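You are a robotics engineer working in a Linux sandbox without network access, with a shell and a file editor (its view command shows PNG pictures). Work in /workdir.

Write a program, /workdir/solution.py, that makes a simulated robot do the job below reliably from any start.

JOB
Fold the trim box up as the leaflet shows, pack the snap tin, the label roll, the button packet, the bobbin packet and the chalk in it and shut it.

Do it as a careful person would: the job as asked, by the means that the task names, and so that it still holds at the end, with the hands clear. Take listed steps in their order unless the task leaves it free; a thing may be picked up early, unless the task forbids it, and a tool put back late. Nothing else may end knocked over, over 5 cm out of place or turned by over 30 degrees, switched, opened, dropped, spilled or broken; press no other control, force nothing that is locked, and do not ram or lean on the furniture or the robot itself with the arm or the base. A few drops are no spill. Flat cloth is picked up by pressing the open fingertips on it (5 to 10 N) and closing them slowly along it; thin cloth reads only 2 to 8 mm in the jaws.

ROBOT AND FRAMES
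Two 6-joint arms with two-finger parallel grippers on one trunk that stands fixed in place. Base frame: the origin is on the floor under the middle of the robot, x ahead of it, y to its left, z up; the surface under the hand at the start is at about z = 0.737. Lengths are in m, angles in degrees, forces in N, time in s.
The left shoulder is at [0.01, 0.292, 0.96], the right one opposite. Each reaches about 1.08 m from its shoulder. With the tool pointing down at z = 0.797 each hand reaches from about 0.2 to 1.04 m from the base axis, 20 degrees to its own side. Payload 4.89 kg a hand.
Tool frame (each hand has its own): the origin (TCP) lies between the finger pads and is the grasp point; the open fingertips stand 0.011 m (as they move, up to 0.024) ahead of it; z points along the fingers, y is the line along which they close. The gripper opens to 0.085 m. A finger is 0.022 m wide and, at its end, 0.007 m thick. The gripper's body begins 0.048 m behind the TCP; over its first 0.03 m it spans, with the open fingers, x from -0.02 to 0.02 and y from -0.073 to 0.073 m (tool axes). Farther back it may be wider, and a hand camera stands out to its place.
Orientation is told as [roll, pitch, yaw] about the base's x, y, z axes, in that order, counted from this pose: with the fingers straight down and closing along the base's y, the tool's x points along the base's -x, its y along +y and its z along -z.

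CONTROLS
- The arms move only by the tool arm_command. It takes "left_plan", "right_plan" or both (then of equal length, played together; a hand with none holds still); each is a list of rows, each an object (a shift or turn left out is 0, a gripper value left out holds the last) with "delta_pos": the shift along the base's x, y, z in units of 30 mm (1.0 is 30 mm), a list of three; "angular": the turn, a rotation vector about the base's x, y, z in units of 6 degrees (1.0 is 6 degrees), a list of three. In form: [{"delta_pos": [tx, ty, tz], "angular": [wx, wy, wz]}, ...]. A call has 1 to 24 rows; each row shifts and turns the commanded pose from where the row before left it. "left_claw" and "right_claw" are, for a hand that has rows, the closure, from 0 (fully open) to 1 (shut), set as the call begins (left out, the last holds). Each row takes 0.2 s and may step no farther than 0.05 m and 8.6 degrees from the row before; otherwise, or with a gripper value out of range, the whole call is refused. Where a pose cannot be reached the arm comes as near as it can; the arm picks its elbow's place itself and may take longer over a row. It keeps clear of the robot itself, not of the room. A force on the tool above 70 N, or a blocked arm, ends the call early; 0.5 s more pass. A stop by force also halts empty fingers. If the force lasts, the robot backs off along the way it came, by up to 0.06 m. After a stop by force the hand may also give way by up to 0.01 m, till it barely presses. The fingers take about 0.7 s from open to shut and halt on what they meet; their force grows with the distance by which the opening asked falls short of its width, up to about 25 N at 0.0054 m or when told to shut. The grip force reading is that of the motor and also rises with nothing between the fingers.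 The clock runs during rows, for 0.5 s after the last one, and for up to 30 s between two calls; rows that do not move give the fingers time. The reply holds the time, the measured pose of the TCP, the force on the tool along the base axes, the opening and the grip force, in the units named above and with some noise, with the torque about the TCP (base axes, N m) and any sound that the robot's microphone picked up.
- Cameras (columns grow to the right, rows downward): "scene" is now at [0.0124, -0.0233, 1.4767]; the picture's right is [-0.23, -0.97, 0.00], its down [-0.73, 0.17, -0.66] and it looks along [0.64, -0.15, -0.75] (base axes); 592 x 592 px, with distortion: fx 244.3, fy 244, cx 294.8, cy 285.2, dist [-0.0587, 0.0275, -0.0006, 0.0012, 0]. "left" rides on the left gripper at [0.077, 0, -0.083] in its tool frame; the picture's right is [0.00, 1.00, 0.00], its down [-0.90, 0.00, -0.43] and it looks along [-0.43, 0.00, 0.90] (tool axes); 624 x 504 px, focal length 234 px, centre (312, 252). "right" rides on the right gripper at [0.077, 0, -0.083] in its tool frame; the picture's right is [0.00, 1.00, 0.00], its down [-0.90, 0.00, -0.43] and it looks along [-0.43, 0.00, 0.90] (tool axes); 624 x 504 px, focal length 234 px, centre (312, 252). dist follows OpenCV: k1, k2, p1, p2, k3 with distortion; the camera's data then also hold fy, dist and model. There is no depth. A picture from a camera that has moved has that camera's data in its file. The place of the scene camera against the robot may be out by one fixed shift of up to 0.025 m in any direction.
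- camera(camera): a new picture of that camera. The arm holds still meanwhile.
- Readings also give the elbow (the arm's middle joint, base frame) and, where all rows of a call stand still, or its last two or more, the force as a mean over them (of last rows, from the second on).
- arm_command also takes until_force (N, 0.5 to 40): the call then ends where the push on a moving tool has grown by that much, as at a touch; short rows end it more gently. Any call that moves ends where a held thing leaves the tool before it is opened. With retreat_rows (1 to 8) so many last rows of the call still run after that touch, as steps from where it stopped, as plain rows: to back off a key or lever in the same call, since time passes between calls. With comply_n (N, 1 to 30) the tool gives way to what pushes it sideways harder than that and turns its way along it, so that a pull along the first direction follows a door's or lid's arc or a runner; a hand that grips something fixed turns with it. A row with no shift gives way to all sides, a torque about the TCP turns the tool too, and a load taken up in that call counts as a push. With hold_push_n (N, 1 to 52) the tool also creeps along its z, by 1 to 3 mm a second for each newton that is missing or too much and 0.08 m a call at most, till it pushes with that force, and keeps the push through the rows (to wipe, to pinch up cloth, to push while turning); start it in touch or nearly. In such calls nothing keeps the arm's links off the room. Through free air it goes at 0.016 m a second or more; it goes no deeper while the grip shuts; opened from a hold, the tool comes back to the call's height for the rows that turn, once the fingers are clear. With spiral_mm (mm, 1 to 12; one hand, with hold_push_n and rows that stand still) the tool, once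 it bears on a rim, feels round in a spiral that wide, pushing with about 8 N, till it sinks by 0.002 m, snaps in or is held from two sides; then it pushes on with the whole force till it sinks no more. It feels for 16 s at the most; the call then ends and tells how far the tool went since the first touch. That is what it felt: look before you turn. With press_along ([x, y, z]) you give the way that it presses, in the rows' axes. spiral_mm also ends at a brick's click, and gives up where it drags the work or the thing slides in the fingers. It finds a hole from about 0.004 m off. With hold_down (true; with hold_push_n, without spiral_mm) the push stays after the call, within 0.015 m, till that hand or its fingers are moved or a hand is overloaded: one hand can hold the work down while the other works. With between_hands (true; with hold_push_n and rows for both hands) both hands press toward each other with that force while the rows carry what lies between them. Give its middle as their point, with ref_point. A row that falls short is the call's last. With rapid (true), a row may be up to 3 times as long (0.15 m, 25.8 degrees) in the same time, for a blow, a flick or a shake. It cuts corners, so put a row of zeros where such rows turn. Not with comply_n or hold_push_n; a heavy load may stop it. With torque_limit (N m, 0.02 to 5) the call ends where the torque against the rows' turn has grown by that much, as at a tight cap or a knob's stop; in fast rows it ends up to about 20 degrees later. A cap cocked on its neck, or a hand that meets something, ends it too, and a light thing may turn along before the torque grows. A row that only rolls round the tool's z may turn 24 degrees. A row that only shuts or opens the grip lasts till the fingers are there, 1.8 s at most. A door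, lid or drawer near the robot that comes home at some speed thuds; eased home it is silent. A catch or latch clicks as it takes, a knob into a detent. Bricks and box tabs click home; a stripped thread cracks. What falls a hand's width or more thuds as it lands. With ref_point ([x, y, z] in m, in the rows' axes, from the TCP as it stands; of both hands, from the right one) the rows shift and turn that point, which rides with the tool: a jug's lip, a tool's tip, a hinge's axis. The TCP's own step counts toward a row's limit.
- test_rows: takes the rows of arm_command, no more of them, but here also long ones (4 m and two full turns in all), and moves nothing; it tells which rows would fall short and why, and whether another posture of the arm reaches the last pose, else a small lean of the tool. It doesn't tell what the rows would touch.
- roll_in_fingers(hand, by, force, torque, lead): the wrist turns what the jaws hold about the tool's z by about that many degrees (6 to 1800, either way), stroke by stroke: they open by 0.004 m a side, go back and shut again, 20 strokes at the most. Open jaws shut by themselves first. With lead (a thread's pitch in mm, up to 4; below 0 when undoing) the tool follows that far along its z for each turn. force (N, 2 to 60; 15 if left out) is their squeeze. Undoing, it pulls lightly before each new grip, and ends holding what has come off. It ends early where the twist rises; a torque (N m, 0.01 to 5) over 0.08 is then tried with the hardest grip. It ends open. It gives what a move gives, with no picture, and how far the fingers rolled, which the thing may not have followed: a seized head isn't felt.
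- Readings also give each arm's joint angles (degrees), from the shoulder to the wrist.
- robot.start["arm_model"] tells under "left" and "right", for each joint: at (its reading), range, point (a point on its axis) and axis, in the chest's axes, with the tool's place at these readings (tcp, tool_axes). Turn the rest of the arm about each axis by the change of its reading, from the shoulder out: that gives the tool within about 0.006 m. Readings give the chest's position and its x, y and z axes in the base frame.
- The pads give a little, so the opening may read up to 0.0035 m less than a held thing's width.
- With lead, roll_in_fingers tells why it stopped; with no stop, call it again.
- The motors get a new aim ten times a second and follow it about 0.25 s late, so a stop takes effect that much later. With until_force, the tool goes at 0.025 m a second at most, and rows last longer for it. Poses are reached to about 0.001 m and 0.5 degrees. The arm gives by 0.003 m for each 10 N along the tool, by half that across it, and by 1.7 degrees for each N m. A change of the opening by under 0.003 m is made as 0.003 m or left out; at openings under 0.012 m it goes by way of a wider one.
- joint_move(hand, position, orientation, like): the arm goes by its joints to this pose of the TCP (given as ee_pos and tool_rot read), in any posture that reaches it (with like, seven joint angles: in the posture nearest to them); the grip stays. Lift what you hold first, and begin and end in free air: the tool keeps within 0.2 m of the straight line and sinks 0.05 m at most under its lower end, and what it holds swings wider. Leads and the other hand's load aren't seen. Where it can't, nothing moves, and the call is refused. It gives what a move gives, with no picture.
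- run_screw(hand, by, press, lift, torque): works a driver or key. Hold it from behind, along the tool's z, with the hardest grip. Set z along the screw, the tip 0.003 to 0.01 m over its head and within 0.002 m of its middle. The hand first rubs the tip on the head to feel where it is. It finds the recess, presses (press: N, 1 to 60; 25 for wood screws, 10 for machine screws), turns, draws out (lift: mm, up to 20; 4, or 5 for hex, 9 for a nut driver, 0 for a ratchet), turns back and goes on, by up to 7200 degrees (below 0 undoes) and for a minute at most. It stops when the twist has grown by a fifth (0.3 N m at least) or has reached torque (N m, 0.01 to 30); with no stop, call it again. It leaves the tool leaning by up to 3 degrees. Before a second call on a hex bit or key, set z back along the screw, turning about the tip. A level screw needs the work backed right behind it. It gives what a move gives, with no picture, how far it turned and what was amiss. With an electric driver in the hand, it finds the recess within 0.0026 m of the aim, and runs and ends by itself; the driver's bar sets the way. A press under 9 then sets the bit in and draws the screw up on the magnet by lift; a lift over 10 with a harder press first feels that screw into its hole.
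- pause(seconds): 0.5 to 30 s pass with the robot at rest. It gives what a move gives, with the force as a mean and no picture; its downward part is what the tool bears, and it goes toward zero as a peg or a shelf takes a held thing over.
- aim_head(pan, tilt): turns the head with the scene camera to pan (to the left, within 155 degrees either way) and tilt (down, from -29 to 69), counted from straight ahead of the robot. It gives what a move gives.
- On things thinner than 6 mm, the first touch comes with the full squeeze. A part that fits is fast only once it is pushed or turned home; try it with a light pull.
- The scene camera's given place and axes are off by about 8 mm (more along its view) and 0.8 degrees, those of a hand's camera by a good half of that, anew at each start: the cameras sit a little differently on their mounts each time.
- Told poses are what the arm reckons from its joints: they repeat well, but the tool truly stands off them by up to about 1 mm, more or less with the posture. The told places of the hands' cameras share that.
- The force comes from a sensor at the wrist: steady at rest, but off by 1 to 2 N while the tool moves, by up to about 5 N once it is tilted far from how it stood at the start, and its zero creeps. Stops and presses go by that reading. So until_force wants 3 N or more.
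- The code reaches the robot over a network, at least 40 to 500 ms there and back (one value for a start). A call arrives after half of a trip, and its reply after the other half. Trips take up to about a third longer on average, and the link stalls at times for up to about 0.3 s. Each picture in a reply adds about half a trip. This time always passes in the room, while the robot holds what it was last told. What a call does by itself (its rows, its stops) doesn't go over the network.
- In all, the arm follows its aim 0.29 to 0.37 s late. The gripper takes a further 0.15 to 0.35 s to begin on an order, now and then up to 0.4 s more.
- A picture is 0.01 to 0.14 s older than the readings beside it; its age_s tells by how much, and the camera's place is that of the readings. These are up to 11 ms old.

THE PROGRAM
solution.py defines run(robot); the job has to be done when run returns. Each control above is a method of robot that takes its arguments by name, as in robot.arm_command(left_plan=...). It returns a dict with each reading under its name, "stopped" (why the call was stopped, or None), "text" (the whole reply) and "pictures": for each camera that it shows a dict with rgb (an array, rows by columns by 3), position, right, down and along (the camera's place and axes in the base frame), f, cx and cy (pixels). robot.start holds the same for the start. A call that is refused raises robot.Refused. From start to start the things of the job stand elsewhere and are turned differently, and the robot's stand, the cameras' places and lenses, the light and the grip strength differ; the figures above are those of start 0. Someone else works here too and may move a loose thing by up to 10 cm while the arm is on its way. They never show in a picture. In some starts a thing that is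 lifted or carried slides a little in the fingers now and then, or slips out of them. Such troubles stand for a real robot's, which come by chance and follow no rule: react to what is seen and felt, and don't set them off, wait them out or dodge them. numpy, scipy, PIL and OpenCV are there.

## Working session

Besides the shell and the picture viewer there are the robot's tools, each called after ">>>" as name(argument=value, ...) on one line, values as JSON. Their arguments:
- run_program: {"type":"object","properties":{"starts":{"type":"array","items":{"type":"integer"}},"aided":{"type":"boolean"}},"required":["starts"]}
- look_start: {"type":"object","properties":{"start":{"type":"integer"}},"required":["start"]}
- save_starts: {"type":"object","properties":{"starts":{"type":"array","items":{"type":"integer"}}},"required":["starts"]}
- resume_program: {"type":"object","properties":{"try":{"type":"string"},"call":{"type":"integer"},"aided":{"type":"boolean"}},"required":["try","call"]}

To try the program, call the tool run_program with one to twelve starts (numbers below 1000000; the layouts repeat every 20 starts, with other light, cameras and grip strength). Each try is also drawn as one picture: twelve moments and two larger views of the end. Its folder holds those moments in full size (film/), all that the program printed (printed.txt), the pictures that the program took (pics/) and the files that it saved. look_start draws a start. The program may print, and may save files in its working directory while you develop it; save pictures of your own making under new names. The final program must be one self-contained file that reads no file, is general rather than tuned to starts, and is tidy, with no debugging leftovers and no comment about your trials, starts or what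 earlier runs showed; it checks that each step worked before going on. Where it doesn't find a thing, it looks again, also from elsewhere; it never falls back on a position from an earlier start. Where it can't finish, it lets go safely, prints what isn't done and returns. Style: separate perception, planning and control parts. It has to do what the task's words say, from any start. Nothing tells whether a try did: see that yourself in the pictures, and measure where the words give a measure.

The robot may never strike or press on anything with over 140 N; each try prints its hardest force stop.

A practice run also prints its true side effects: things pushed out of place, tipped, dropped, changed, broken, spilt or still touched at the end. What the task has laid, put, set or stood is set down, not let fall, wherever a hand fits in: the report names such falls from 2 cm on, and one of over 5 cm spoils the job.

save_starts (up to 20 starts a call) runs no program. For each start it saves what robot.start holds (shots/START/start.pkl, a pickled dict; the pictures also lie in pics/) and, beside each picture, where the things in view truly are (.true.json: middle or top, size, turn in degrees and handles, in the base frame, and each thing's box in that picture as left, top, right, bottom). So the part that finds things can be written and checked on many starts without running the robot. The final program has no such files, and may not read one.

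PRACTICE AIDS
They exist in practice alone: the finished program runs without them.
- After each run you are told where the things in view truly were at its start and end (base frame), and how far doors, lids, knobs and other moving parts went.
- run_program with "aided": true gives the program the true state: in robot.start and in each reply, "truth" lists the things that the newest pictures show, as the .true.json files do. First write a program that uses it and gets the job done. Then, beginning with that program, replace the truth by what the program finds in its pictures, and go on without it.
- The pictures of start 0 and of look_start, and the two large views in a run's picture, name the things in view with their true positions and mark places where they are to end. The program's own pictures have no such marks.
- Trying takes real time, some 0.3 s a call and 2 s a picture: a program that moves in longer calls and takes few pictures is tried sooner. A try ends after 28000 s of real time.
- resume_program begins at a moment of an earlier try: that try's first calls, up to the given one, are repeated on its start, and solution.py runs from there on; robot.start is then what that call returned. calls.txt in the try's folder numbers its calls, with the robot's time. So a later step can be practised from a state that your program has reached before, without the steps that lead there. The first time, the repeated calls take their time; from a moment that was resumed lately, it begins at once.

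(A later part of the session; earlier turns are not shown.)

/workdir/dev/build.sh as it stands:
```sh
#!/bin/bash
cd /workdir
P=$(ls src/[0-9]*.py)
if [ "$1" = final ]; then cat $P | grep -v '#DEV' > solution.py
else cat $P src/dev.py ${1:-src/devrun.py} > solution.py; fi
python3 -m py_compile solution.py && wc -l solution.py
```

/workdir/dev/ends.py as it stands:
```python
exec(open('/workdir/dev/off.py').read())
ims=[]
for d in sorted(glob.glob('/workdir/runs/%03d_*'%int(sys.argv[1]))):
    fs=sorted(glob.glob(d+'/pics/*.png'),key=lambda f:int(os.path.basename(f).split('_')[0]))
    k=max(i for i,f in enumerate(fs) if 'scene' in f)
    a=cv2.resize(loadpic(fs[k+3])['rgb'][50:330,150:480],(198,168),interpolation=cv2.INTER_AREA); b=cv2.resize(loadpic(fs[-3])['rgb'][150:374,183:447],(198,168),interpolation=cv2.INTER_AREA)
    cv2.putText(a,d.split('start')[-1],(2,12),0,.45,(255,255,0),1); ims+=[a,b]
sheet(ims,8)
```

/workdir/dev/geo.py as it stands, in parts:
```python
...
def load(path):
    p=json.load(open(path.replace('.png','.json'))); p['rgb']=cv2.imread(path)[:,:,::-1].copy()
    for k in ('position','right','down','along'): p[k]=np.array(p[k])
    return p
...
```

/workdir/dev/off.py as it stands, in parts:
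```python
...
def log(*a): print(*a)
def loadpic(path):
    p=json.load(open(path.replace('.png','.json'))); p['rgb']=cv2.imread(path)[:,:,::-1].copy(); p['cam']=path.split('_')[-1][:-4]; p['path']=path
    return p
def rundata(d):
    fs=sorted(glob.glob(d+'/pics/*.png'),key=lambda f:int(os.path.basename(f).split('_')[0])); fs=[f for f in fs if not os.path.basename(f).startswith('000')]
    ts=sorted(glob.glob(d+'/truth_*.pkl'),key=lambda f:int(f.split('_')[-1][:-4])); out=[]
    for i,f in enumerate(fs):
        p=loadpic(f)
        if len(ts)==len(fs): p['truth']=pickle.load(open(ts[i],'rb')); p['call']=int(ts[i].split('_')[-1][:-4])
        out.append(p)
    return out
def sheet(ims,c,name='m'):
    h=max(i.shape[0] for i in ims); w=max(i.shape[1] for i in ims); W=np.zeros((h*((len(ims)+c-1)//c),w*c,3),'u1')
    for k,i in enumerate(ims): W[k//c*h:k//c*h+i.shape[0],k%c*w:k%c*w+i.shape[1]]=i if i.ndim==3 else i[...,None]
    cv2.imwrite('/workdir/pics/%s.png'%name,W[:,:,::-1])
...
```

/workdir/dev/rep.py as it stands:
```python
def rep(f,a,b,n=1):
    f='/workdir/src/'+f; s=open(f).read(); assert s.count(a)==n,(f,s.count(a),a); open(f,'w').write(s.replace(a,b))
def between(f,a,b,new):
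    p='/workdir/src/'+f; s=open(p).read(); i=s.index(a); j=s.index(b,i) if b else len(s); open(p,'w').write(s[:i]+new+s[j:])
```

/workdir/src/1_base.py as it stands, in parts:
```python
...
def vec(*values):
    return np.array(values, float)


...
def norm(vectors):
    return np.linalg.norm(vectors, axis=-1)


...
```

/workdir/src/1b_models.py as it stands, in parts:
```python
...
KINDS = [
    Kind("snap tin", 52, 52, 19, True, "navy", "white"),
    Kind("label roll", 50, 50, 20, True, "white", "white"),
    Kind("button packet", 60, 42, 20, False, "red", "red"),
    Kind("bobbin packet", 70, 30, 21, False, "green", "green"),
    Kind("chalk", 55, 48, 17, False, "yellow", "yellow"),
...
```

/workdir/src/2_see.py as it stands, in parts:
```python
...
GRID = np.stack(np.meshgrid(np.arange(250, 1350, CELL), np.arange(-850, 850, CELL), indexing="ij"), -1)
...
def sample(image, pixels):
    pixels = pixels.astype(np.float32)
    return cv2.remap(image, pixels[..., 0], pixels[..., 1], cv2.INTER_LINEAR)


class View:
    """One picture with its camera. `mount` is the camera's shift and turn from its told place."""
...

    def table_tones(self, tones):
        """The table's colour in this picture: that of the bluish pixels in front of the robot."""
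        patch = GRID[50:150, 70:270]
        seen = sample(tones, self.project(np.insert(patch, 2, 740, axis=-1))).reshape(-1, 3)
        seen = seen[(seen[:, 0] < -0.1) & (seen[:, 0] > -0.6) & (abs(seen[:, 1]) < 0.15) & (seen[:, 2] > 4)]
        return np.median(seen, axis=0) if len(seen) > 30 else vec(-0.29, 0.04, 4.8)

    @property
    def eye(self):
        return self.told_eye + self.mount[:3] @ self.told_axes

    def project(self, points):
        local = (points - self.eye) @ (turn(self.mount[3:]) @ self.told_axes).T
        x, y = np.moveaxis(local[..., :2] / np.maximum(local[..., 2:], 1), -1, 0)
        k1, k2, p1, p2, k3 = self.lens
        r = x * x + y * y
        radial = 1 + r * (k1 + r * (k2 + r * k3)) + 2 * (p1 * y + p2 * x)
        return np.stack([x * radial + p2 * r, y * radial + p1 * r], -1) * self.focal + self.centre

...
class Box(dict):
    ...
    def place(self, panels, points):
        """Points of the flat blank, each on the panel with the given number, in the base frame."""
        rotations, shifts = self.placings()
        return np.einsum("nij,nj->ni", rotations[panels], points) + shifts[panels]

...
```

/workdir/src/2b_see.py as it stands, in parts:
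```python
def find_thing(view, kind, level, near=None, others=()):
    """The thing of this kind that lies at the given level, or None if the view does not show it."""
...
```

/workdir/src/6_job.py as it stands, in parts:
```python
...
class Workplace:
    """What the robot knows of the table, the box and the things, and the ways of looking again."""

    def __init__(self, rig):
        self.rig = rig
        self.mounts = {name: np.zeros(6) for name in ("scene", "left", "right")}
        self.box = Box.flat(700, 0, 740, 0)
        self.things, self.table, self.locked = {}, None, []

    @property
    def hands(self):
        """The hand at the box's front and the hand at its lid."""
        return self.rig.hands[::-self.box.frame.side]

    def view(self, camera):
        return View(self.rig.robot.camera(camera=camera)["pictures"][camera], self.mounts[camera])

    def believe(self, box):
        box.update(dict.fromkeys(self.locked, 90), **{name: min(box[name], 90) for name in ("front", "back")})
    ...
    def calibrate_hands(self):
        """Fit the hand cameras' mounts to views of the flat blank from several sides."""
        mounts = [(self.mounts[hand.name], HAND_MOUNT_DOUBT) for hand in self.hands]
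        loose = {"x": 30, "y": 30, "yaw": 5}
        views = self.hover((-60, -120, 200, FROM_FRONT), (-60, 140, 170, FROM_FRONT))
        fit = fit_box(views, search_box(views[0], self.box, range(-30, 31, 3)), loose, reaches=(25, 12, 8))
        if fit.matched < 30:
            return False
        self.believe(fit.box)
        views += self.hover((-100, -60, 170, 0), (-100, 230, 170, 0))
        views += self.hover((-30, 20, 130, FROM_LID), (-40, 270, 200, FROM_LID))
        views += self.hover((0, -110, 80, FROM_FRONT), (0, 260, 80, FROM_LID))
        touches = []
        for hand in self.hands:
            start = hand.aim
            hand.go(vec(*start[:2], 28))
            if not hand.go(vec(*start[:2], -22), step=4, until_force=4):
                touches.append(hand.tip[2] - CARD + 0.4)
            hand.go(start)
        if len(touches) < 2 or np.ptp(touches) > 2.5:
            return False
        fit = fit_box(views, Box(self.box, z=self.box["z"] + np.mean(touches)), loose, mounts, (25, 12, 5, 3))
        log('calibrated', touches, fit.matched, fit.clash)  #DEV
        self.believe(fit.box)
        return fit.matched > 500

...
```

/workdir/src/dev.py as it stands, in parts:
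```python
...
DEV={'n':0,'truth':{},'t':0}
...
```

```bash
cd /workdir && df -h . | tail -1 && cat > dev/tones.py <<'E'
exec(open('/workdir/dev/off.py').read())
np.set_printoptions(precision=2,suppress=True,linewidth=200)
def tones_of(rgb):
    r,g,b=np.log(cv2.GaussianBlur(rgb.astype('f4'),(0,0),0.7)+8).transpose(2,0,1); return np.stack([r-b,g-(r+b)/2,(r+g+b)/3],-1)
def old(v,t):
    seen=sample(t,v.project(np.insert(GRID[50:150,70:270],2,740,axis=-1))).reshape(-1,3)
    seen = seen[(seen[:, 0] < -0.1) & (seen[:, 0] > -0.6) & (abs(seen[:, 1]) < 0.15) & (seen[:, 2] > 4)]
    return np.median(seen, axis=0) if len(seen) > 30 else vec(9,9,9)
def new(v,t):
    seen=sample(t,v.project(np.insert(GRID[50:150,70:270],2,740,axis=-1))).reshape(-1,3)
    seen=seen[seen[:,2]>np.percentile(t[::8,::8,2],85)-0.9]
    tone=np.percentile(seen,10,axis=0)
    for _ in range(3): k=abs(seen[:,0]-tone[0])<0.13; tone=np.median(seen[k],axis=0)
    return tone,k.mean(),len(seen)
if __name__=='__main__':
    R=[];N=[]
    for d in sorted(glob.glob('runs/06[0345]_*')):
        for p in rundata(d):
            v=View.__new__(View); v.mount=np.zeros(6); v.told_eye=np.array(p['position'])*1000; v.told_axes=np.array([p[k] for k in('right','down','along')]); v.focal=vec(p['f'],p.get('fy',p['f'])); v.centre=vec(p['cx'],p['cy']); v.lens=p.get('dist',np.zeros(5))
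            t=tones_of(p['rgb']); n,s,c=new(v,t); R.append([*old(v,t),*n,s,c]); N.append(p['path'])
    R=np.array(R); pickle.dump((R,N),open('/tmp/tones.pkl','wb'))
    print(len(R)); print(np.percentile(R[:,3:],[0,1,10,50,90,99,100],axis=0))
    ok=np.array(['27402' not in n for n in N]); e=abs(R[:,:3]-R[:,3:6])*ok[:,None]; print(np.percentile(e,[50,90,99,100],axis=0))
    for i in np.argsort(-e[:,0])[:5]: print(N[i],R[i])
    for i in np.argsort(R[:,6])[:5]: print(N[i],R[i])
E
python3 dev/tones.py
```

```text
/dev/vda        252G  5.0G   77G   7% /
2762
[[   -0.5      0.01     4.31     0.14  1274.  ]
 [   -0.48     0.01     4.47     0.31  3351.27]
 [   -0.34     0.02     4.7      0.42  6408.4 ]
 [   -0.26     0.04     4.89     0.57  7575.5 ]
 [   -0.16     0.05     5.07     0.78 10808.8 ]
 [   -0.11     0.07     5.21     0.96 19931.78]
 [   -0.04     0.08     5.27     0.99 20000.  ]]
[[0.   0.   0.  ]
 [0.   0.   0.  ]
 [0.01 0.   0.02]
 [0.01 0.   0.07]]
runs/065_start4720/pics/429_left.png [  -0.49    0.05    5.06   -0.5     0.05    5.12    0.53 9286.  ]
runs/063_start208/pics/025_right.png [  -0.12    0.03    4.75   -0.11    0.03    4.69    0.51 6345.  ]
runs/064_start215/pics/372_right.png [   -0.11     0.02     4.93    -0.1      0.02     4.89     0.67 10860.  ]
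runs/063_start208/pics/042_right.png [  -0.12    0.03    4.78   -0.11    0.03    4.73    0.49 8009.  ]
runs/063_start208/pics/212_right.png [  -0.12    0.03    4.85   -0.11    0.03    4.82    0.68 7395.  ]
runs/064_start219/pics/017_right.png [  -0.3     0.05    4.83   -0.31    0.05    4.83    0.14 7324.  ]
runs/060_start159/pics/019_right.png [  -0.31    0.03    4.83   -0.31    0.03    4.83    0.15 7257.  ]
runs/064_start219/pics/386_right.png [  -0.31    0.05    4.85   -0.31    0.05    4.85    0.22 6714.  ]
runs/060_start159/pics/057_right.png [  -0.29    0.03    4.75   -0.3     0.03    4.75    0.23 7168.  ]
runs/064_start215/pics/019_left.png [  -0.24    0.04    4.81   -0.24    0.04    4.81    0.24 7285.  ]
```

>>> save_starts(starts=[3020,3021,3022,3023,3024,3025,3026,3027,3028,3029,3030,3031,3032,3033,3034,3035,3036,3037,3038,3039])

```text
shots/3020: start.pkl, pics/000_scene.true.json, pics/000_right.true.json, pics/000_left.true.json
shots/3021: start.pkl, pics/000_scene.true.json, pics/000_right.true.json, pics/000_left.true.json
shots/3022: start.pkl, pics/000_scene.true.json, pics/000_right.true.json, pics/000_left.true.json
shots/3023: start.pkl, pics/000_scene.true.json, pics/000_right.true.json, pics/000_left.true.json
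shots/3024: start.pkl, pics/000_scene.true.json, pics/000_right.true.json, pics/000_left.true.json
shots/3025: start.pkl, pics/000_scene.true.json, pics/000_right.true.json, pics/000_left.true.json
shots/3026: start.pkl, pics/000_scene.true.json, pics/000_right.true.json, pics/000_left.true.json
shots/3027: start.pkl, pics/000_scene.true.json, pics/000_right.true.json, pics/000_left.true.json
shots/3028: start.pkl, pics/000_scene.true.json, pics/000_right.true.json, pics/000_left.true.json
shots/3029: start.pkl, pics/000_scene.true.json, pics/000_right.true.json, pics/000_left.true.json
shots/3030: start.pkl, pics/000_scene.true.json, pics/000_right.true.json, pics/000_left.true.json
shots/3031: start.pkl, pics/000_scene.true.json, pics/000_right.true.json, pics/000_left.true.json
shots/3032: start.pkl, pics/000_scene.true.json, pics/000_right.true.json, pics/000_left.true.json
shots/3033: start.pkl, pics/000_scene.true.json, pics/000_right.true.json, pics/000_left.true.json
shots/3034: start.pkl, pics/000_scene.true.json, pics/000_right.true.json, pics/000_left.true.json
shots/3035: start.pkl, pics/000_scene.true.json, pics/000_right.true.json, pics/000_left.true.json
shots/3036: start.pkl, pics/000_scene.true.json, pics/000_right.true.json, pics/000_left.true.json
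shots/3037: start.pkl, pics/000_scene.true.json, pics/000_right.true.json, pics/000_left.true.json
shots/3038: start.pkl, pics/000_scene.true.json, pics/000_right.true.json, pics/000_left.true.json
shots/3039: start.pkl, pics/000_scene.true.json, pics/000_right.true.json, pics/000_left.true.json
```

>>> save_starts(starts=[3040,3041,3042,3043,3044,3045,3046,3047,3048,3049,3050,3051,3052,3053,3054,3055,3056,3057,3058,3059])

```text
shots/3040: start.pkl, pics/000_scene.true.json, pics/000_right.true.json, pics/000_left.true.json
shots/3041: start.pkl, pics/000_scene.true.json, pics/000_right.true.json, pics/000_left.true.json
shots/3042: start.pkl, pics/000_scene.true.json, pics/000_right.true.json, pics/000_left.true.json
shots/3043: start.pkl, pics/000_scene.true.json, pics/000_right.true.json, pics/000_left.true.json
shots/3044: start.pkl, pics/000_scene.true.json, pics/000_right.true.json, pics/000_left.true.json
shots/3045: start.pkl, pics/000_scene.true.json, pics/000_right.true.json, pics/000_left.true.json
shots/3046: start.pkl, pics/000_scene.true.json, pics/000_right.true.json, pics/000_left.true.json
shots/3047: start.pkl, pics/000_scene.true.json, pics/000_right.true.json, pics/000_left.true.json
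shots/3048: start.pkl, pics/000_scene.true.json, pics/000_right.true.json, pics/000_left.true.json
shots/3049: start.pkl, pics/000_scene.true.json, pics/000_right.true.json, pics/000_left.true.json
shots/3050: start.pkl, pics/000_scene.true.json, pics/000_right.true.json, pics/000_left.true.json
shots/3051: start.pkl, pics/000_scene.true.json, pics/000_right.true.json, pics/000_left.true.json
shots/3052: start.pkl, pics/000_scene.true.json, pics/000_right.true.json, pics/000_left.true.json
shots/3053: start.pkl, pics/000_scene.true.json, pics/000_right.true.json, pics/000_left.true.json
shots/3054: start.pkl, pics/000_scene.true.json, pics/000_right.true.json, pics/000_left.true.json
shots/3055: start.pkl, pics/000_scene.true.json, pics/000_right.true.json, pics/000_left.true.json
shots/3056: start.pkl, pics/000_scene.true.json, pics/000_right.true.json, pics/000_left.true.json
shots/3057: start.pkl, pics/000_scene.true.json, pics/000_right.true.json, pics/000_left.true.json
shots/3058: start.pkl, pics/000_scene.true.json, pics/000_right.true.json, pics/000_left.true.json
shots/3059: start.pkl, pics/000_scene.true.json, pics/000_right.true.json, pics/000_left.true.json
```

>>> save_starts(starts=[3060,3061,3062,3063,3064,3065,3066,3067,3068,3069,3070,3071,3072,3073,3074,3075,3076,3077,3078,3079])

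```text
shots/3060: start.pkl, pics/000_scene.true.json, pics/000_right.true.json, pics/000_left.true.json
shots/3061: start.pkl, pics/000_scene.true.json, pics/000_right.true.json, pics/000_left.true.json
shots/3062: start.pkl, pics/000_scene.true.json, pics/000_right.true.json, pics/000_left.true.json
shots/3063: start.pkl, pics/000_scene.true.json, pics/000_right.true.json, pics/000_left.true.json
shots/3064: start.pkl, pics/000_scene.true.json, pics/000_right.true.json, pics/000_left.true.json
shots/3065: start.pkl, pics/000_scene.true.json, pics/000_right.true.json, pics/000_left.true.json
shots/3066: start.pkl, pics/000_scene.true.json, pics/000_right.true.json, pics/000_left.true.json
shots/3067: start.pkl, pics/000_scene.true.json, pics/000_right.true.json, pics/000_left.true.json
shots/3068: start.pkl, pics/000_scene.true.json, pics/000_right.true.json, pics/000_left.true.json
shots/3069: start.pkl, pics/000_scene.true.json, pics/000_right.true.json, pics/000_left.true.json
shots/3070: start.pkl, pics/000_scene.true.json, pics/000_right.true.json, pics/000_left.true.json
shots/3071: start.pkl, pics/000_scene.true.json, pics/000_right.true.json, pics/000_left.true.json
shots/3072: start.pkl, pics/000_scene.true.json, pics/000_right.true.json, pics/000_left.true.json
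shots/3073: start.pkl, pics/000_scene.true.json, pics/000_right.true.json, pics/000_left.true.json
shots/3074: start.pkl, pics/000_scene.true.json, pics/000_right.true.json, pics/000_left.true.json
shots/3075: start.pkl, pics/000_scene.true.json, pics/000_right.true.json, pics/000_left.true.json
shots/3076: start.pkl, pics/000_scene.true.json, pics/000_right.true.json, pics/000_left.true.json
shots/3077: start.pkl, pics/000_scene.true.json, pics/000_right.true.json, pics/000_left.true.json
shots/3078: start.pkl, pics/000_scene.true.json, pics/000_right.true.json, pics/000_left.true.json
shots/3079: start.pkl, pics/000_scene.true.json, pics/000_right.true.json, pics/000_left.true.json
```

>>> save_starts(starts=[3080,3081,3082,3083,3084,3085,3086,3087,3088,3089,3090,3091,3092,3093,3094,3095,3096,3097,3098,3099])

```text
shots/3080: start.pkl, pics/000_scene.true.json, pics/000_right.true.json, pics/000_left.true.json
shots/3081: start.pkl, pics/000_scene.true.json, pics/000_right.true.json, pics/000_left.true.json
shots/3082: start.pkl, pics/000_scene.true.json, pics/000_right.true.json, pics/000_left.true.json
shots/3083: start.pkl, pics/000_scene.true.json, pics/000_right.true.json, pics/000_left.true.json
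shots/3084: start.pkl, pics/000_scene.true.json, pics/000_right.true.json, pics/000_left.true.json
shots/3085: start.pkl, pics/000_scene.true.json, pics/000_right.true.json, pics/000_left.true.json
shots/3086: start.pkl, pics/000_scene.true.json, pics/000_right.true.json, pics/000_left.true.json
shots/3087: start.pkl, pics/000_scene.true.json, pics/000_right.true.json, pics/000_left.true.json
shots/3088: start.pkl, pics/000_scene.true.json, pics/000_right.true.json, pics/000_left.true.json
shots/3089: start.pkl, pics/000_scene.true.json, pics/000_right.true.json, pics/000_left.true.json
shots/3090: start.pkl, pics/000_scene.true.json, pics/000_right.true.json, pics/000_left.true.json
shots/3091: start.pkl, pics/000_scene.true.json, pics/000_right.true.json, pics/000_left.true.json
shots/3092: start.pkl, pics/000_scene.true.json, pics/000_right.true.json, pics/000_left.true.json
shots/3093: start.pkl, pics/000_scene.true.json, pics/000_right.true.json, pics/000_left.true.json
shots/3094: start.pkl, pics/000_scene.true.json, pics/000_right.true.json, pics/000_left.true.json
shots/3095: start.pkl, pics/000_scene.true.json, pics/000_right.true.json, pics/000_left.true.json
shots/3096: start.pkl, pics/000_scene.true.json, pics/000_right.true.json, pics/000_left.true.json
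shots/3097: start.pkl, pics/000_scene.true.json, pics/000_right.true.json, pics/000_left.true.json
shots/3098: start.pkl, pics/000_scene.true.json, pics/000_right.true.json, pics/000_left.true.json
shots/3099: start.pkl, pics/000_scene.true.json, pics/000_right.true.json, pics/000_left.true.json
```

>>> save_starts(starts=[3100,3101,3102,3103,3104,3105,3106,3107,3108,3109,3110,3111,3112,3113,3114,3115,3116,3117,3118,3119])

```text
shots/3100: start.pkl, pics/000_scene.true.json, pics/000_right.true.json, pics/000_left.true.json
shots/3101: start.pkl, pics/000_scene.true.json, pics/000_right.true.json, pics/000_left.true.json
shots/3102: start.pkl, pics/000_scene.true.json, pics/000_right.true.json, pics/000_left.true.json
shots/3103: start.pkl, pics/000_scene.true.json, pics/000_right.true.json, pics/000_left.true.json
shots/3104: start.pkl, pics/000_scene.true.json, pics/000_right.true.json, pics/000_left.true.json
shots/3105: start.pkl, pics/000_scene.true.json, pics/000_right.true.json, pics/000_left.true.json
shots/3106: start.pkl, pics/000_scene.true.json, pics/000_right.true.json, pics/000_left.true.json
shots/3107: start.pkl, pics/000_scene.true.json, pics/000_right.true.json, pics/000_left.true.json
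shots/3108: start.pkl, pics/000_scene.true.json, pics/000_right.true.json, pics/000_left.true.json
shots/3109: start.pkl, pics/000_scene.true.json, pics/000_right.true.json, pics/000_left.true.json
shots/3110: start.pkl, pics/000_scene.true.json, pics/000_right.true.json, pics/000_left.true.json
shots/3111: start.pkl, pics/000_scene.true.json, pics/000_right.true.json, pics/000_left.true.json
shots/3112: start.pkl, pics/000_scene.true.json, pics/000_right.true.json, pics/000_left.true.json
shots/3113: start.pkl, pics/000_scene.true.json, pics/000_right.true.json, pics/000_left.true.json
shots/3114: start.pkl, pics/000_scene.true.json, pics/000_right.true.json, pics/000_left.true.json
shots/3115: start.pkl, pics/000_scene.true.json, pics/000_right.true.json, pics/000_left.true.json
shots/3116: start.pkl, pics/000_scene.true.json, pics/000_right.true.json, pics/000_left.true.json
shots/3117: start.pkl, pics/000_scene.true.json, pics/000_right.true.json, pics/000_left.true.json
shots/3118: start.pkl, pics/000_scene.true.json, pics/000_right.true.json, pics/000_left.true.json
shots/3119: start.pkl, pics/000_scene.true.json, pics/000_right.true.json, pics/000_left.true.json
```

>>> save_starts(starts=[3120,3121,3122,3123,3124,3125,3126,3127,3128,3129,3130,3131,3132,3133,3134,3135,3136,3137,3138,3139])

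```text
shots/3120: start.pkl, pics/000_scene.true.json, pics/000_right.true.json, pics/000_left.true.json
shots/3121: start.pkl, pics/000_scene.true.json, pics/000_right.true.json, pics/000_left.true.json
shots/3122: start.pkl, pics/000_scene.true.json, pics/000_right.true.json, pics/000_left.true.json
shots/3123: start.pkl, pics/000_scene.true.json, pics/000_right.true.json, pics/000_left.true.json
shots/3124: start.pkl, pics/000_scene.true.json, pics/000_right.true.json, pics/000_left.true.json
shots/3125: start.pkl, pics/000_scene.true.json, pics/000_right.true.json, pics/000_left.true.json
shots/3126: start.pkl, pics/000_scene.true.json, pics/000_right.true.json, pics/000_left.true.json
shots/3127: start.pkl, pics/000_scene.true.json, pics/000_right.true.json, pics/000_left.true.json
shots/3128: start.pkl, pics/000_scene.true.json, pics/000_right.true.json, pics/000_left.true.json
shots/3129: start.pkl, pics/000_scene.true.json, pics/000_right.true.json, pics/000_left.true.json
shots/3130: start.pkl, pics/000_scene.true.json, pics/000_right.true.json, pics/000_left.true.json
shots/3131: start.pkl, pics/000_scene.true.json, pics/000_right.true.json, pics/000_left.true.json
shots/3132: start.pkl, pics/000_scene.true.json, pics/000_right.true.json, pics/000_left.true.json
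shots/3133: start.pkl, pics/000_scene.true.json, pics/000_right.true.json, pics/000_left.true.json
shots/3134: start.pkl, pics/000_scene.true.json, pics/000_right.true.json, pics/000_left.true.json
shots/3135: start.pkl, pics/000_scene.true.json, pics/000_right.true.json, pics/000_left.true.json
shots/3136: start.pkl, pics/000_scene.true.json, pics/000_right.true.json, pics/000_left.true.json
shots/3137: start.pkl, pics/000_scene.true.json, pics/000_right.true.json, pics/000_left.true.json
shots/3138: start.pkl, pics/000_scene.true.json, pics/000_right.true.json, pics/000_left.true.json
shots/3139: start.pkl, pics/000_scene.true.json, pics/000_right.true.json, pics/000_left.true.json
```

>>> save_starts(starts=[3140,3141,3142,3143,3144,3145,3146,3147,3148,3149,3150,3151,3152,3153,3154,3155,3156,3157,3158,3159])

```text
shots/3140: start.pkl, pics/000_scene.true.json, pics/000_right.true.json, pics/000_left.true.json
shots/3141: start.pkl, pics/000_scene.true.json, pics/000_right.true.json, pics/000_left.true.json
shots/3142: start.pkl, pics/000_scene.true.json, pics/000_right.true.json, pics/000_left.true.json
shots/3143: start.pkl, pics/000_scene.true.json, pics/000_right.true.json, pics/000_left.true.json
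shots/3144: start.pkl, pics/000_scene.true.json, pics/000_right.true.json, pics/000_left.true.json
shots/3145: start.pkl, pics/000_scene.true.json, pics/000_right.true.json, pics/000_left.true.json
shots/3146: start.pkl, pics/000_scene.true.json, pics/000_right.true.json, pics/000_left.true.json
shots/3147: start.pkl, pics/000_scene.true.json, pics/000_right.true.json, pics/000_left.true.json
shots/3148: start.pkl, pics/000_scene.true.json, pics/000_right.true.json, pics/000_left.true.json
shots/3149: start.pkl, pics/000_scene.true.json, pics/000_right.true.json, pics/000_left.true.json
shots/3150: start.pkl, pics/000_scene.true.json, pics/000_right.true.json, pics/000_left.true.json
shots/3151: start.pkl, pics/000_scene.true.json, pics/000_right.true.json, pics/000_left.true.json
shots/3152: start.pkl, pics/000_scene.true.json, pics/000_right.true.json, pics/000_left.true.json
shots/3153: start.pkl, pics/000_scene.true.json, pics/000_right.true.json, pics/000_left.true.json
shots/3154: start.pkl, pics/000_scene.true.json, pics/000_right.true.json, pics/000_left.true.json
shots/3155: start.pkl, pics/000_scene.true.json, pics/000_right.true.json, pics/000_left.true.json
shots/3156: start.pkl, pics/000_scene.true.json, pics/000_right.true.json, pics/000_left.true.json
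shots/3157: start.pkl, pics/000_scene.true.json, pics/000_right.true.json, pics/000_left.true.json
shots/3158: start.pkl, pics/000_scene.true.json, pics/000_right.true.json, pics/000_left.true.json
shots/3159: start.pkl, pics/000_scene.true.json, pics/000_right.true.json, pics/000_left.true.json
```

```bash
cd /workdir && cat > dev/tones2.py <<'E'
__name__='x'
exec(open('/workdir/dev/tones.py').read())
R=[];N=[]
for d in sorted(glob.glob('shots/*')):
    for cam in('scene','left','right'):
        p=loadpic(d+'/pics/000_%s.png'%cam); v=View(p,np.zeros(6)); t=tones_of(p['rgb']); n,s,c=new(v,t); r=t-n
        pts=v.project(np.insert(GRID[50:130,110:230],2,740,axis=-1)); q=sample(r.astype('f4'),pts).reshape(-1,3)
        card=q[(q[:,0]>.5)&(q[:,0]<1.3)&(abs(q[:,1])<.15)&(q[:,2]>-.5)]
        tab=ndimage.binary_erosion((abs(r[...,0])<.15)&(abs(r[...,2])<.4),iterations=4); g=v.rgb.mean(-1)
        noise=np.median(abs(g-cv2.GaussianBlur(g,(0,0),1.5))[tab])*1.5
        gs=lambda s:np.hypot(*np.gradient(cv2.GaussianBlur(g,(0,0),s) if s else g)); sharp=np.percentile(gs(0),99.7)/np.percentile(gs(2),99.7)
        R.append([*n,*np.median(card,0),noise,sharp,(v.rgb.max(-1)>253).mean()]); N.append(d[6:]+cam[0])
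R=np.array(R)
for j,k in enumerate('warm green bright cardw cardg cardb noise sharp clip'.split()):
    o=np.argsort(R[:,j]); print(k,'med %.2f'%np.nanmedian(R[:,j]),*['%s:%.2f'%(N[i],R[i,j]) for i in o[:4]],'|',*['%s:%.2f'%(N[i],R[i,j]) for i in o[-4:]])
E
python3 dev/tones2.py 2>/dev/null
```

```text
warm med -0.28 3037r:-0.50 3034l:-0.44 3097s:-0.43 3012r:-0.43 | 3112l:-0.12 3028s:-0.11 3129r:-0.08 14l:-0.06
green med 0.04 3109r:-0.02 3120r:0.00 3144s:0.01 3125l:0.01 | 3127l:0.07 3040r:0.08 3012r:0.09 3025l:0.09
bright med 4.88 3129s:4.35 3127s:4.44 3089l:4.61 3034r:4.61 | 3028l:5.19 3051l:5.21 3086l:5.22 3060s:5.24
cardw med 0.68 3060s:0.62 3046r:0.62 3028r:0.62 3060r:0.62 | 3141l:0.71 3153l:0.71 3127l:0.71 3127s:0.71
cardg med 0.02 3014s:0.01 3117s:0.01 3014r:0.01 3014l:0.01 | 3005l:0.03 3081l:0.03 3024l:0.03 14l:0.03
cardb med 0.17 3153l:0.07 3093l:0.08 3153s:0.08 3032r:0.08 | 3022r:0.27 3131r:0.28 3147r:0.28 3050r:0.28
noise med 1.10 3148r:0.54 3038r:0.57 3135l:0.58 3047l:0.58 | 3099s:2.13 3118l:2.14 15s:2.14 15r:2.14
sharp med 2.65 3148r:1.72 3116l:1.74 3091r:1.78 3099l:1.78 | 3119r:3.80 3101l:3.88 3097s:3.88 3121l:3.89
clip med 0.00 8r:0.00 8l:0.00 10l:0.00 7l:0.00 | 3017l:0.10 3l:0.10 3086l:0.10 3103l:0.12
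```

```bash
cd /workdir && python3 - <<'E'
exec(open('/workdir/dev/rep.py').read())
between('2_see.py','    def table_tones','    @property\n    def eye','''    def table_tones(self, tones):
        """The table's colour under this camera's cast: that of the bluest large surface before the robot."""
        patch = GRID[50:150, 70:270]
        seen = sample(tones, self.project(np.insert(patch, 2, 740, axis=-1))).reshape(-1, 3)
        seen = seen[seen[:, 2] > np.percentile(seen[:, 2], 98) - 1.1]
        tone = seen[np.argsort(seen[:, 0])[len(seen) // 16]]
        for _ in range(3):
            tone = np.median(seen[abs(seen[:, 0] - tone[0]) < 0.13], axis=0)
        return tone

''')
rep('6_job.py','return fit.matched > 500','return fit.matched > 500 and fit.clash < 0.3')
E
cat > dev/tones3.py <<'E'
__name__='x'
exec(open('/workdir/dev/tones.py').read())
R,N=pickle.load(open('/tmp/tones.pkl','rb')); Q=[]
for n in N:
    p=loadpic(n)
    v=View.__new__(View); v.mount=np.zeros(6); v.told_eye=np.array(p['position'])*1000; v.told_axes=np.array([p[k] for k in('right','down','along')]); v.focal=vec(p['f'],p.get('fy',p['f'])); v.centre=vec(p['cx'],p['cy']); v.lens=p.get('dist',np.zeros(5))
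    t=tones_of(p['rgb']); k=v.table_tones(t)
    seen=sample(t,v.project(np.insert(GRID[50:150,70:270],2,740,axis=-1))).reshape(-1,3); seen=seen[seen[:,2]>np.percentile(seen[:,2],98)-1.1]
    Q.append([*k,(seen[:,0]<k[0]-.13).mean(),(abs(seen[:,0]-k[0])<.13).mean(),len(seen)/20000])
Q=np.array(Q); e=abs(Q[:,:3]-R[:,3:6]); print(np.percentile(e,[50,99,100],axis=0)); print(np.percentile(Q[:,3:]*100,[0,1,50,99,100],axis=0))
for i in np.argsort(-Q[:,3])[:3]: print(N[i],Q[i])
for i in np.argsort(Q[:,5])[:3]: print(N[i],Q[i])
E
cat > dev/scenes.py <<'E'
exec(open('/workdir/dev/off.py').read())
out=[]
for d in sorted(glob.glob('shots/*')):
    p=loadpic(d+'/pics/000_scene.png'); v=View(p,np.zeros(6)); T=json.load(open(d+'/pics/000_scene.true.json')); T=T['things'] if isinstance(T,dict) else T
    T={t['name']:t for t in T}
    for k in KINDS:
        if k.name not in T: continue
        c=np.array(T[k.name]['centre'])*1000; find_thing(v,k,c[2]-k.height/2)
        S=[(s,norm(t.place[:2]-c[:2])) for s,t in DEV['scores']]
        out.append((d[6:],k.name,max([s for s,e in S if e<55],default=0),max([s for s,e in S if e>=55],default=0)))
pickle.dump(out,open('/tmp/scenes.pkl','wb'))
for k in KINDS:
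    o=[x for x in out if x[1]==k.name]; print(k.name,len(o),'true<.57:',sum(x[2]<.57 for x in o),'false>.57:',[(x[0],round(float(x[2]),2),round(float(x[3]),2)) for x in o if x[3]>.57][:12])
E
(python3 dev/tones3.py > /tmp/a.txt 2>&1 &) ; python3 dev/scenes.py; sleep 20; cat /tmp/a.txt
```

```text
snap tin 180 true<.57: 6 false>.57: [('3052', 0.0, 1.0), ('3095', 0.0, 1.0)]
label roll 180 true<.57: 15 false>.57: [('3124', 0.0, 0.76)]
button packet 180 true<.57: 5 false>.57: [('19', 1.0, 1.0), ('3017', 1.0, 0.6), ('3023', 1.0, 0.76), ('3026', 1.0, 0.7), ('3040', 1.0, 0.77), ('3045', 1.0, 0.61), ('3049', 1.0, 0.6), ('3052', 0.0, 1.0), ('3060', 1.0, 0.72), ('3064', 1.0, 0.73), ('3065', 1.0, 0.77), ('3067', 1.0, 1.0)]
bobbin packet 180 true<.57: 5 false>.57: [('3052', 0.0, 1.0)]
chalk 180 true<.57: 16 false>.57: [('16', 0.0, 1.0), ('3058', 0.0, 0.58), ('3064', 0.0, 1.0), ('3095', 0.0, 1.0), ('3124', 0.0, 1.0)]
[[0.   0.   0.  ]
 [0.   0.   0.  ]
 [0.   0.   0.03]]
[[ 0.   14.2   6.45]
 [ 0.   30.82 17.65]
 [ 0.   55.91 38.57]
 [ 1.19 95.06 99.68]
 [ 1.95 98.95 99.97]]
runs/060_start152/pics/432_right.png [-0.29  0.05  4.46  0.02  0.45  0.52]
runs/060_start153/pics/387_right.png [-0.29  0.02  4.91  0.02  0.9   0.33]
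runs/065_start50923/pics/406_left.png [-0.16  0.06  4.96  0.02  0.52  0.48]
runs/064_start215/pics/377_right.png [-0.11  0.02  4.77  0.01  0.97  0.06]
runs/060_start155/pics/390_right.png [-0.28  0.04  4.45  0.01  0.95  0.07]
runs/065_start50923/pics/383_left.png [-0.16  0.06  4.98  0.    0.98  0.07]
```

```bash
cd /workdir && cat > dev/scenes2.py <<'E'
exec(open('/workdir/dev/off.py').read())
out=pickle.load(open('/tmp/scenes.pkl','rb')); K={k.name:k for k in KINDS}; ims=[]
bad=[x for x in out if x[3]>.57]; print(len(bad)); bad.sort(key=lambda x:x[2]-x[3])
for d,n,a,b in bad[:20]:
    k=K[n]; p=loadpic('shots/'+d+'/pics/000_scene.png'); v=View(p,np.zeros(6)); T=json.load(open('shots/'+d+'/pics/000_scene.true.json')); T=T['things'] if isinstance(T,dict) else T
    c=np.array({t['name']:t for t in T}[n]['centre'])*1000; find_thing(v,k,c[2]-k.height/2)
    s,t=max([(s,t) for s,t in DEV['scores'] if norm(t.place[:2]-c[:2])>=55],key=lambda x:x[0]); u=v.project(t.place+10*Z)
    im=cv2.resize(cv2.getRectSubPix(p['rgb'],(44,44),tuple(map(float,u))),None,fx=4,fy=4,interpolation=cv2.INTER_CUBIC)
    cv2.putText(im,'%s %s %.2f/%.2f'%(d,n[:3],a,s),(2,12),0,.45,(255,255,0),1); cv2.putText(im,'%.0f mm off'%norm(t.place[:2]-c[:2]),(2,170),0,.45,(255,255,0),1); ims.append(im)
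sheet(ims,7)
E
python3 dev/scenes2.py
```

```text
35
```

View /workdir/pics/m.png

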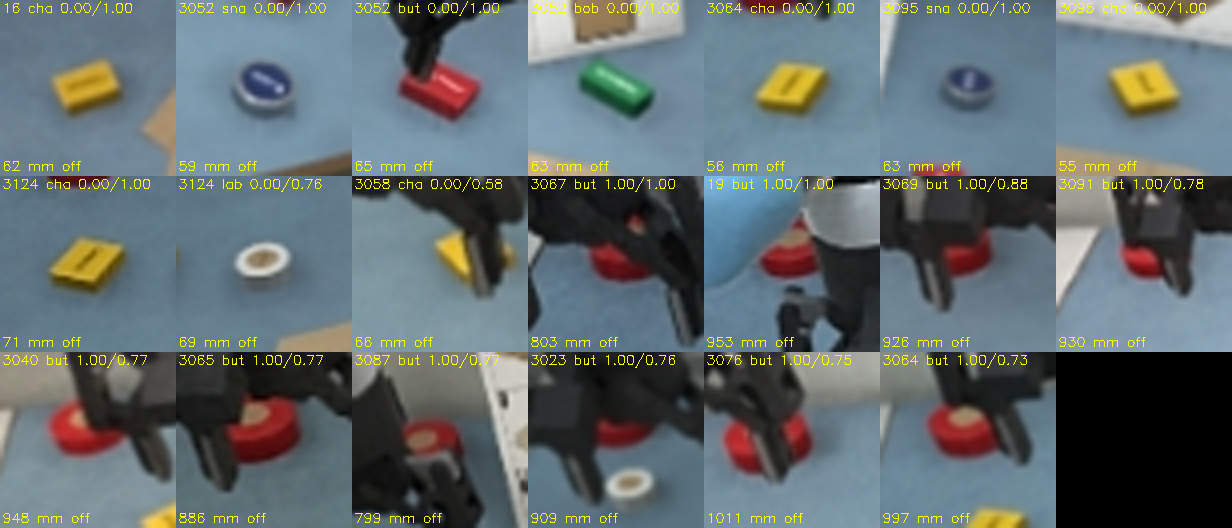

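```bash
cd /workdir
dev/build.sh
```

```text
2033 solution.py
```

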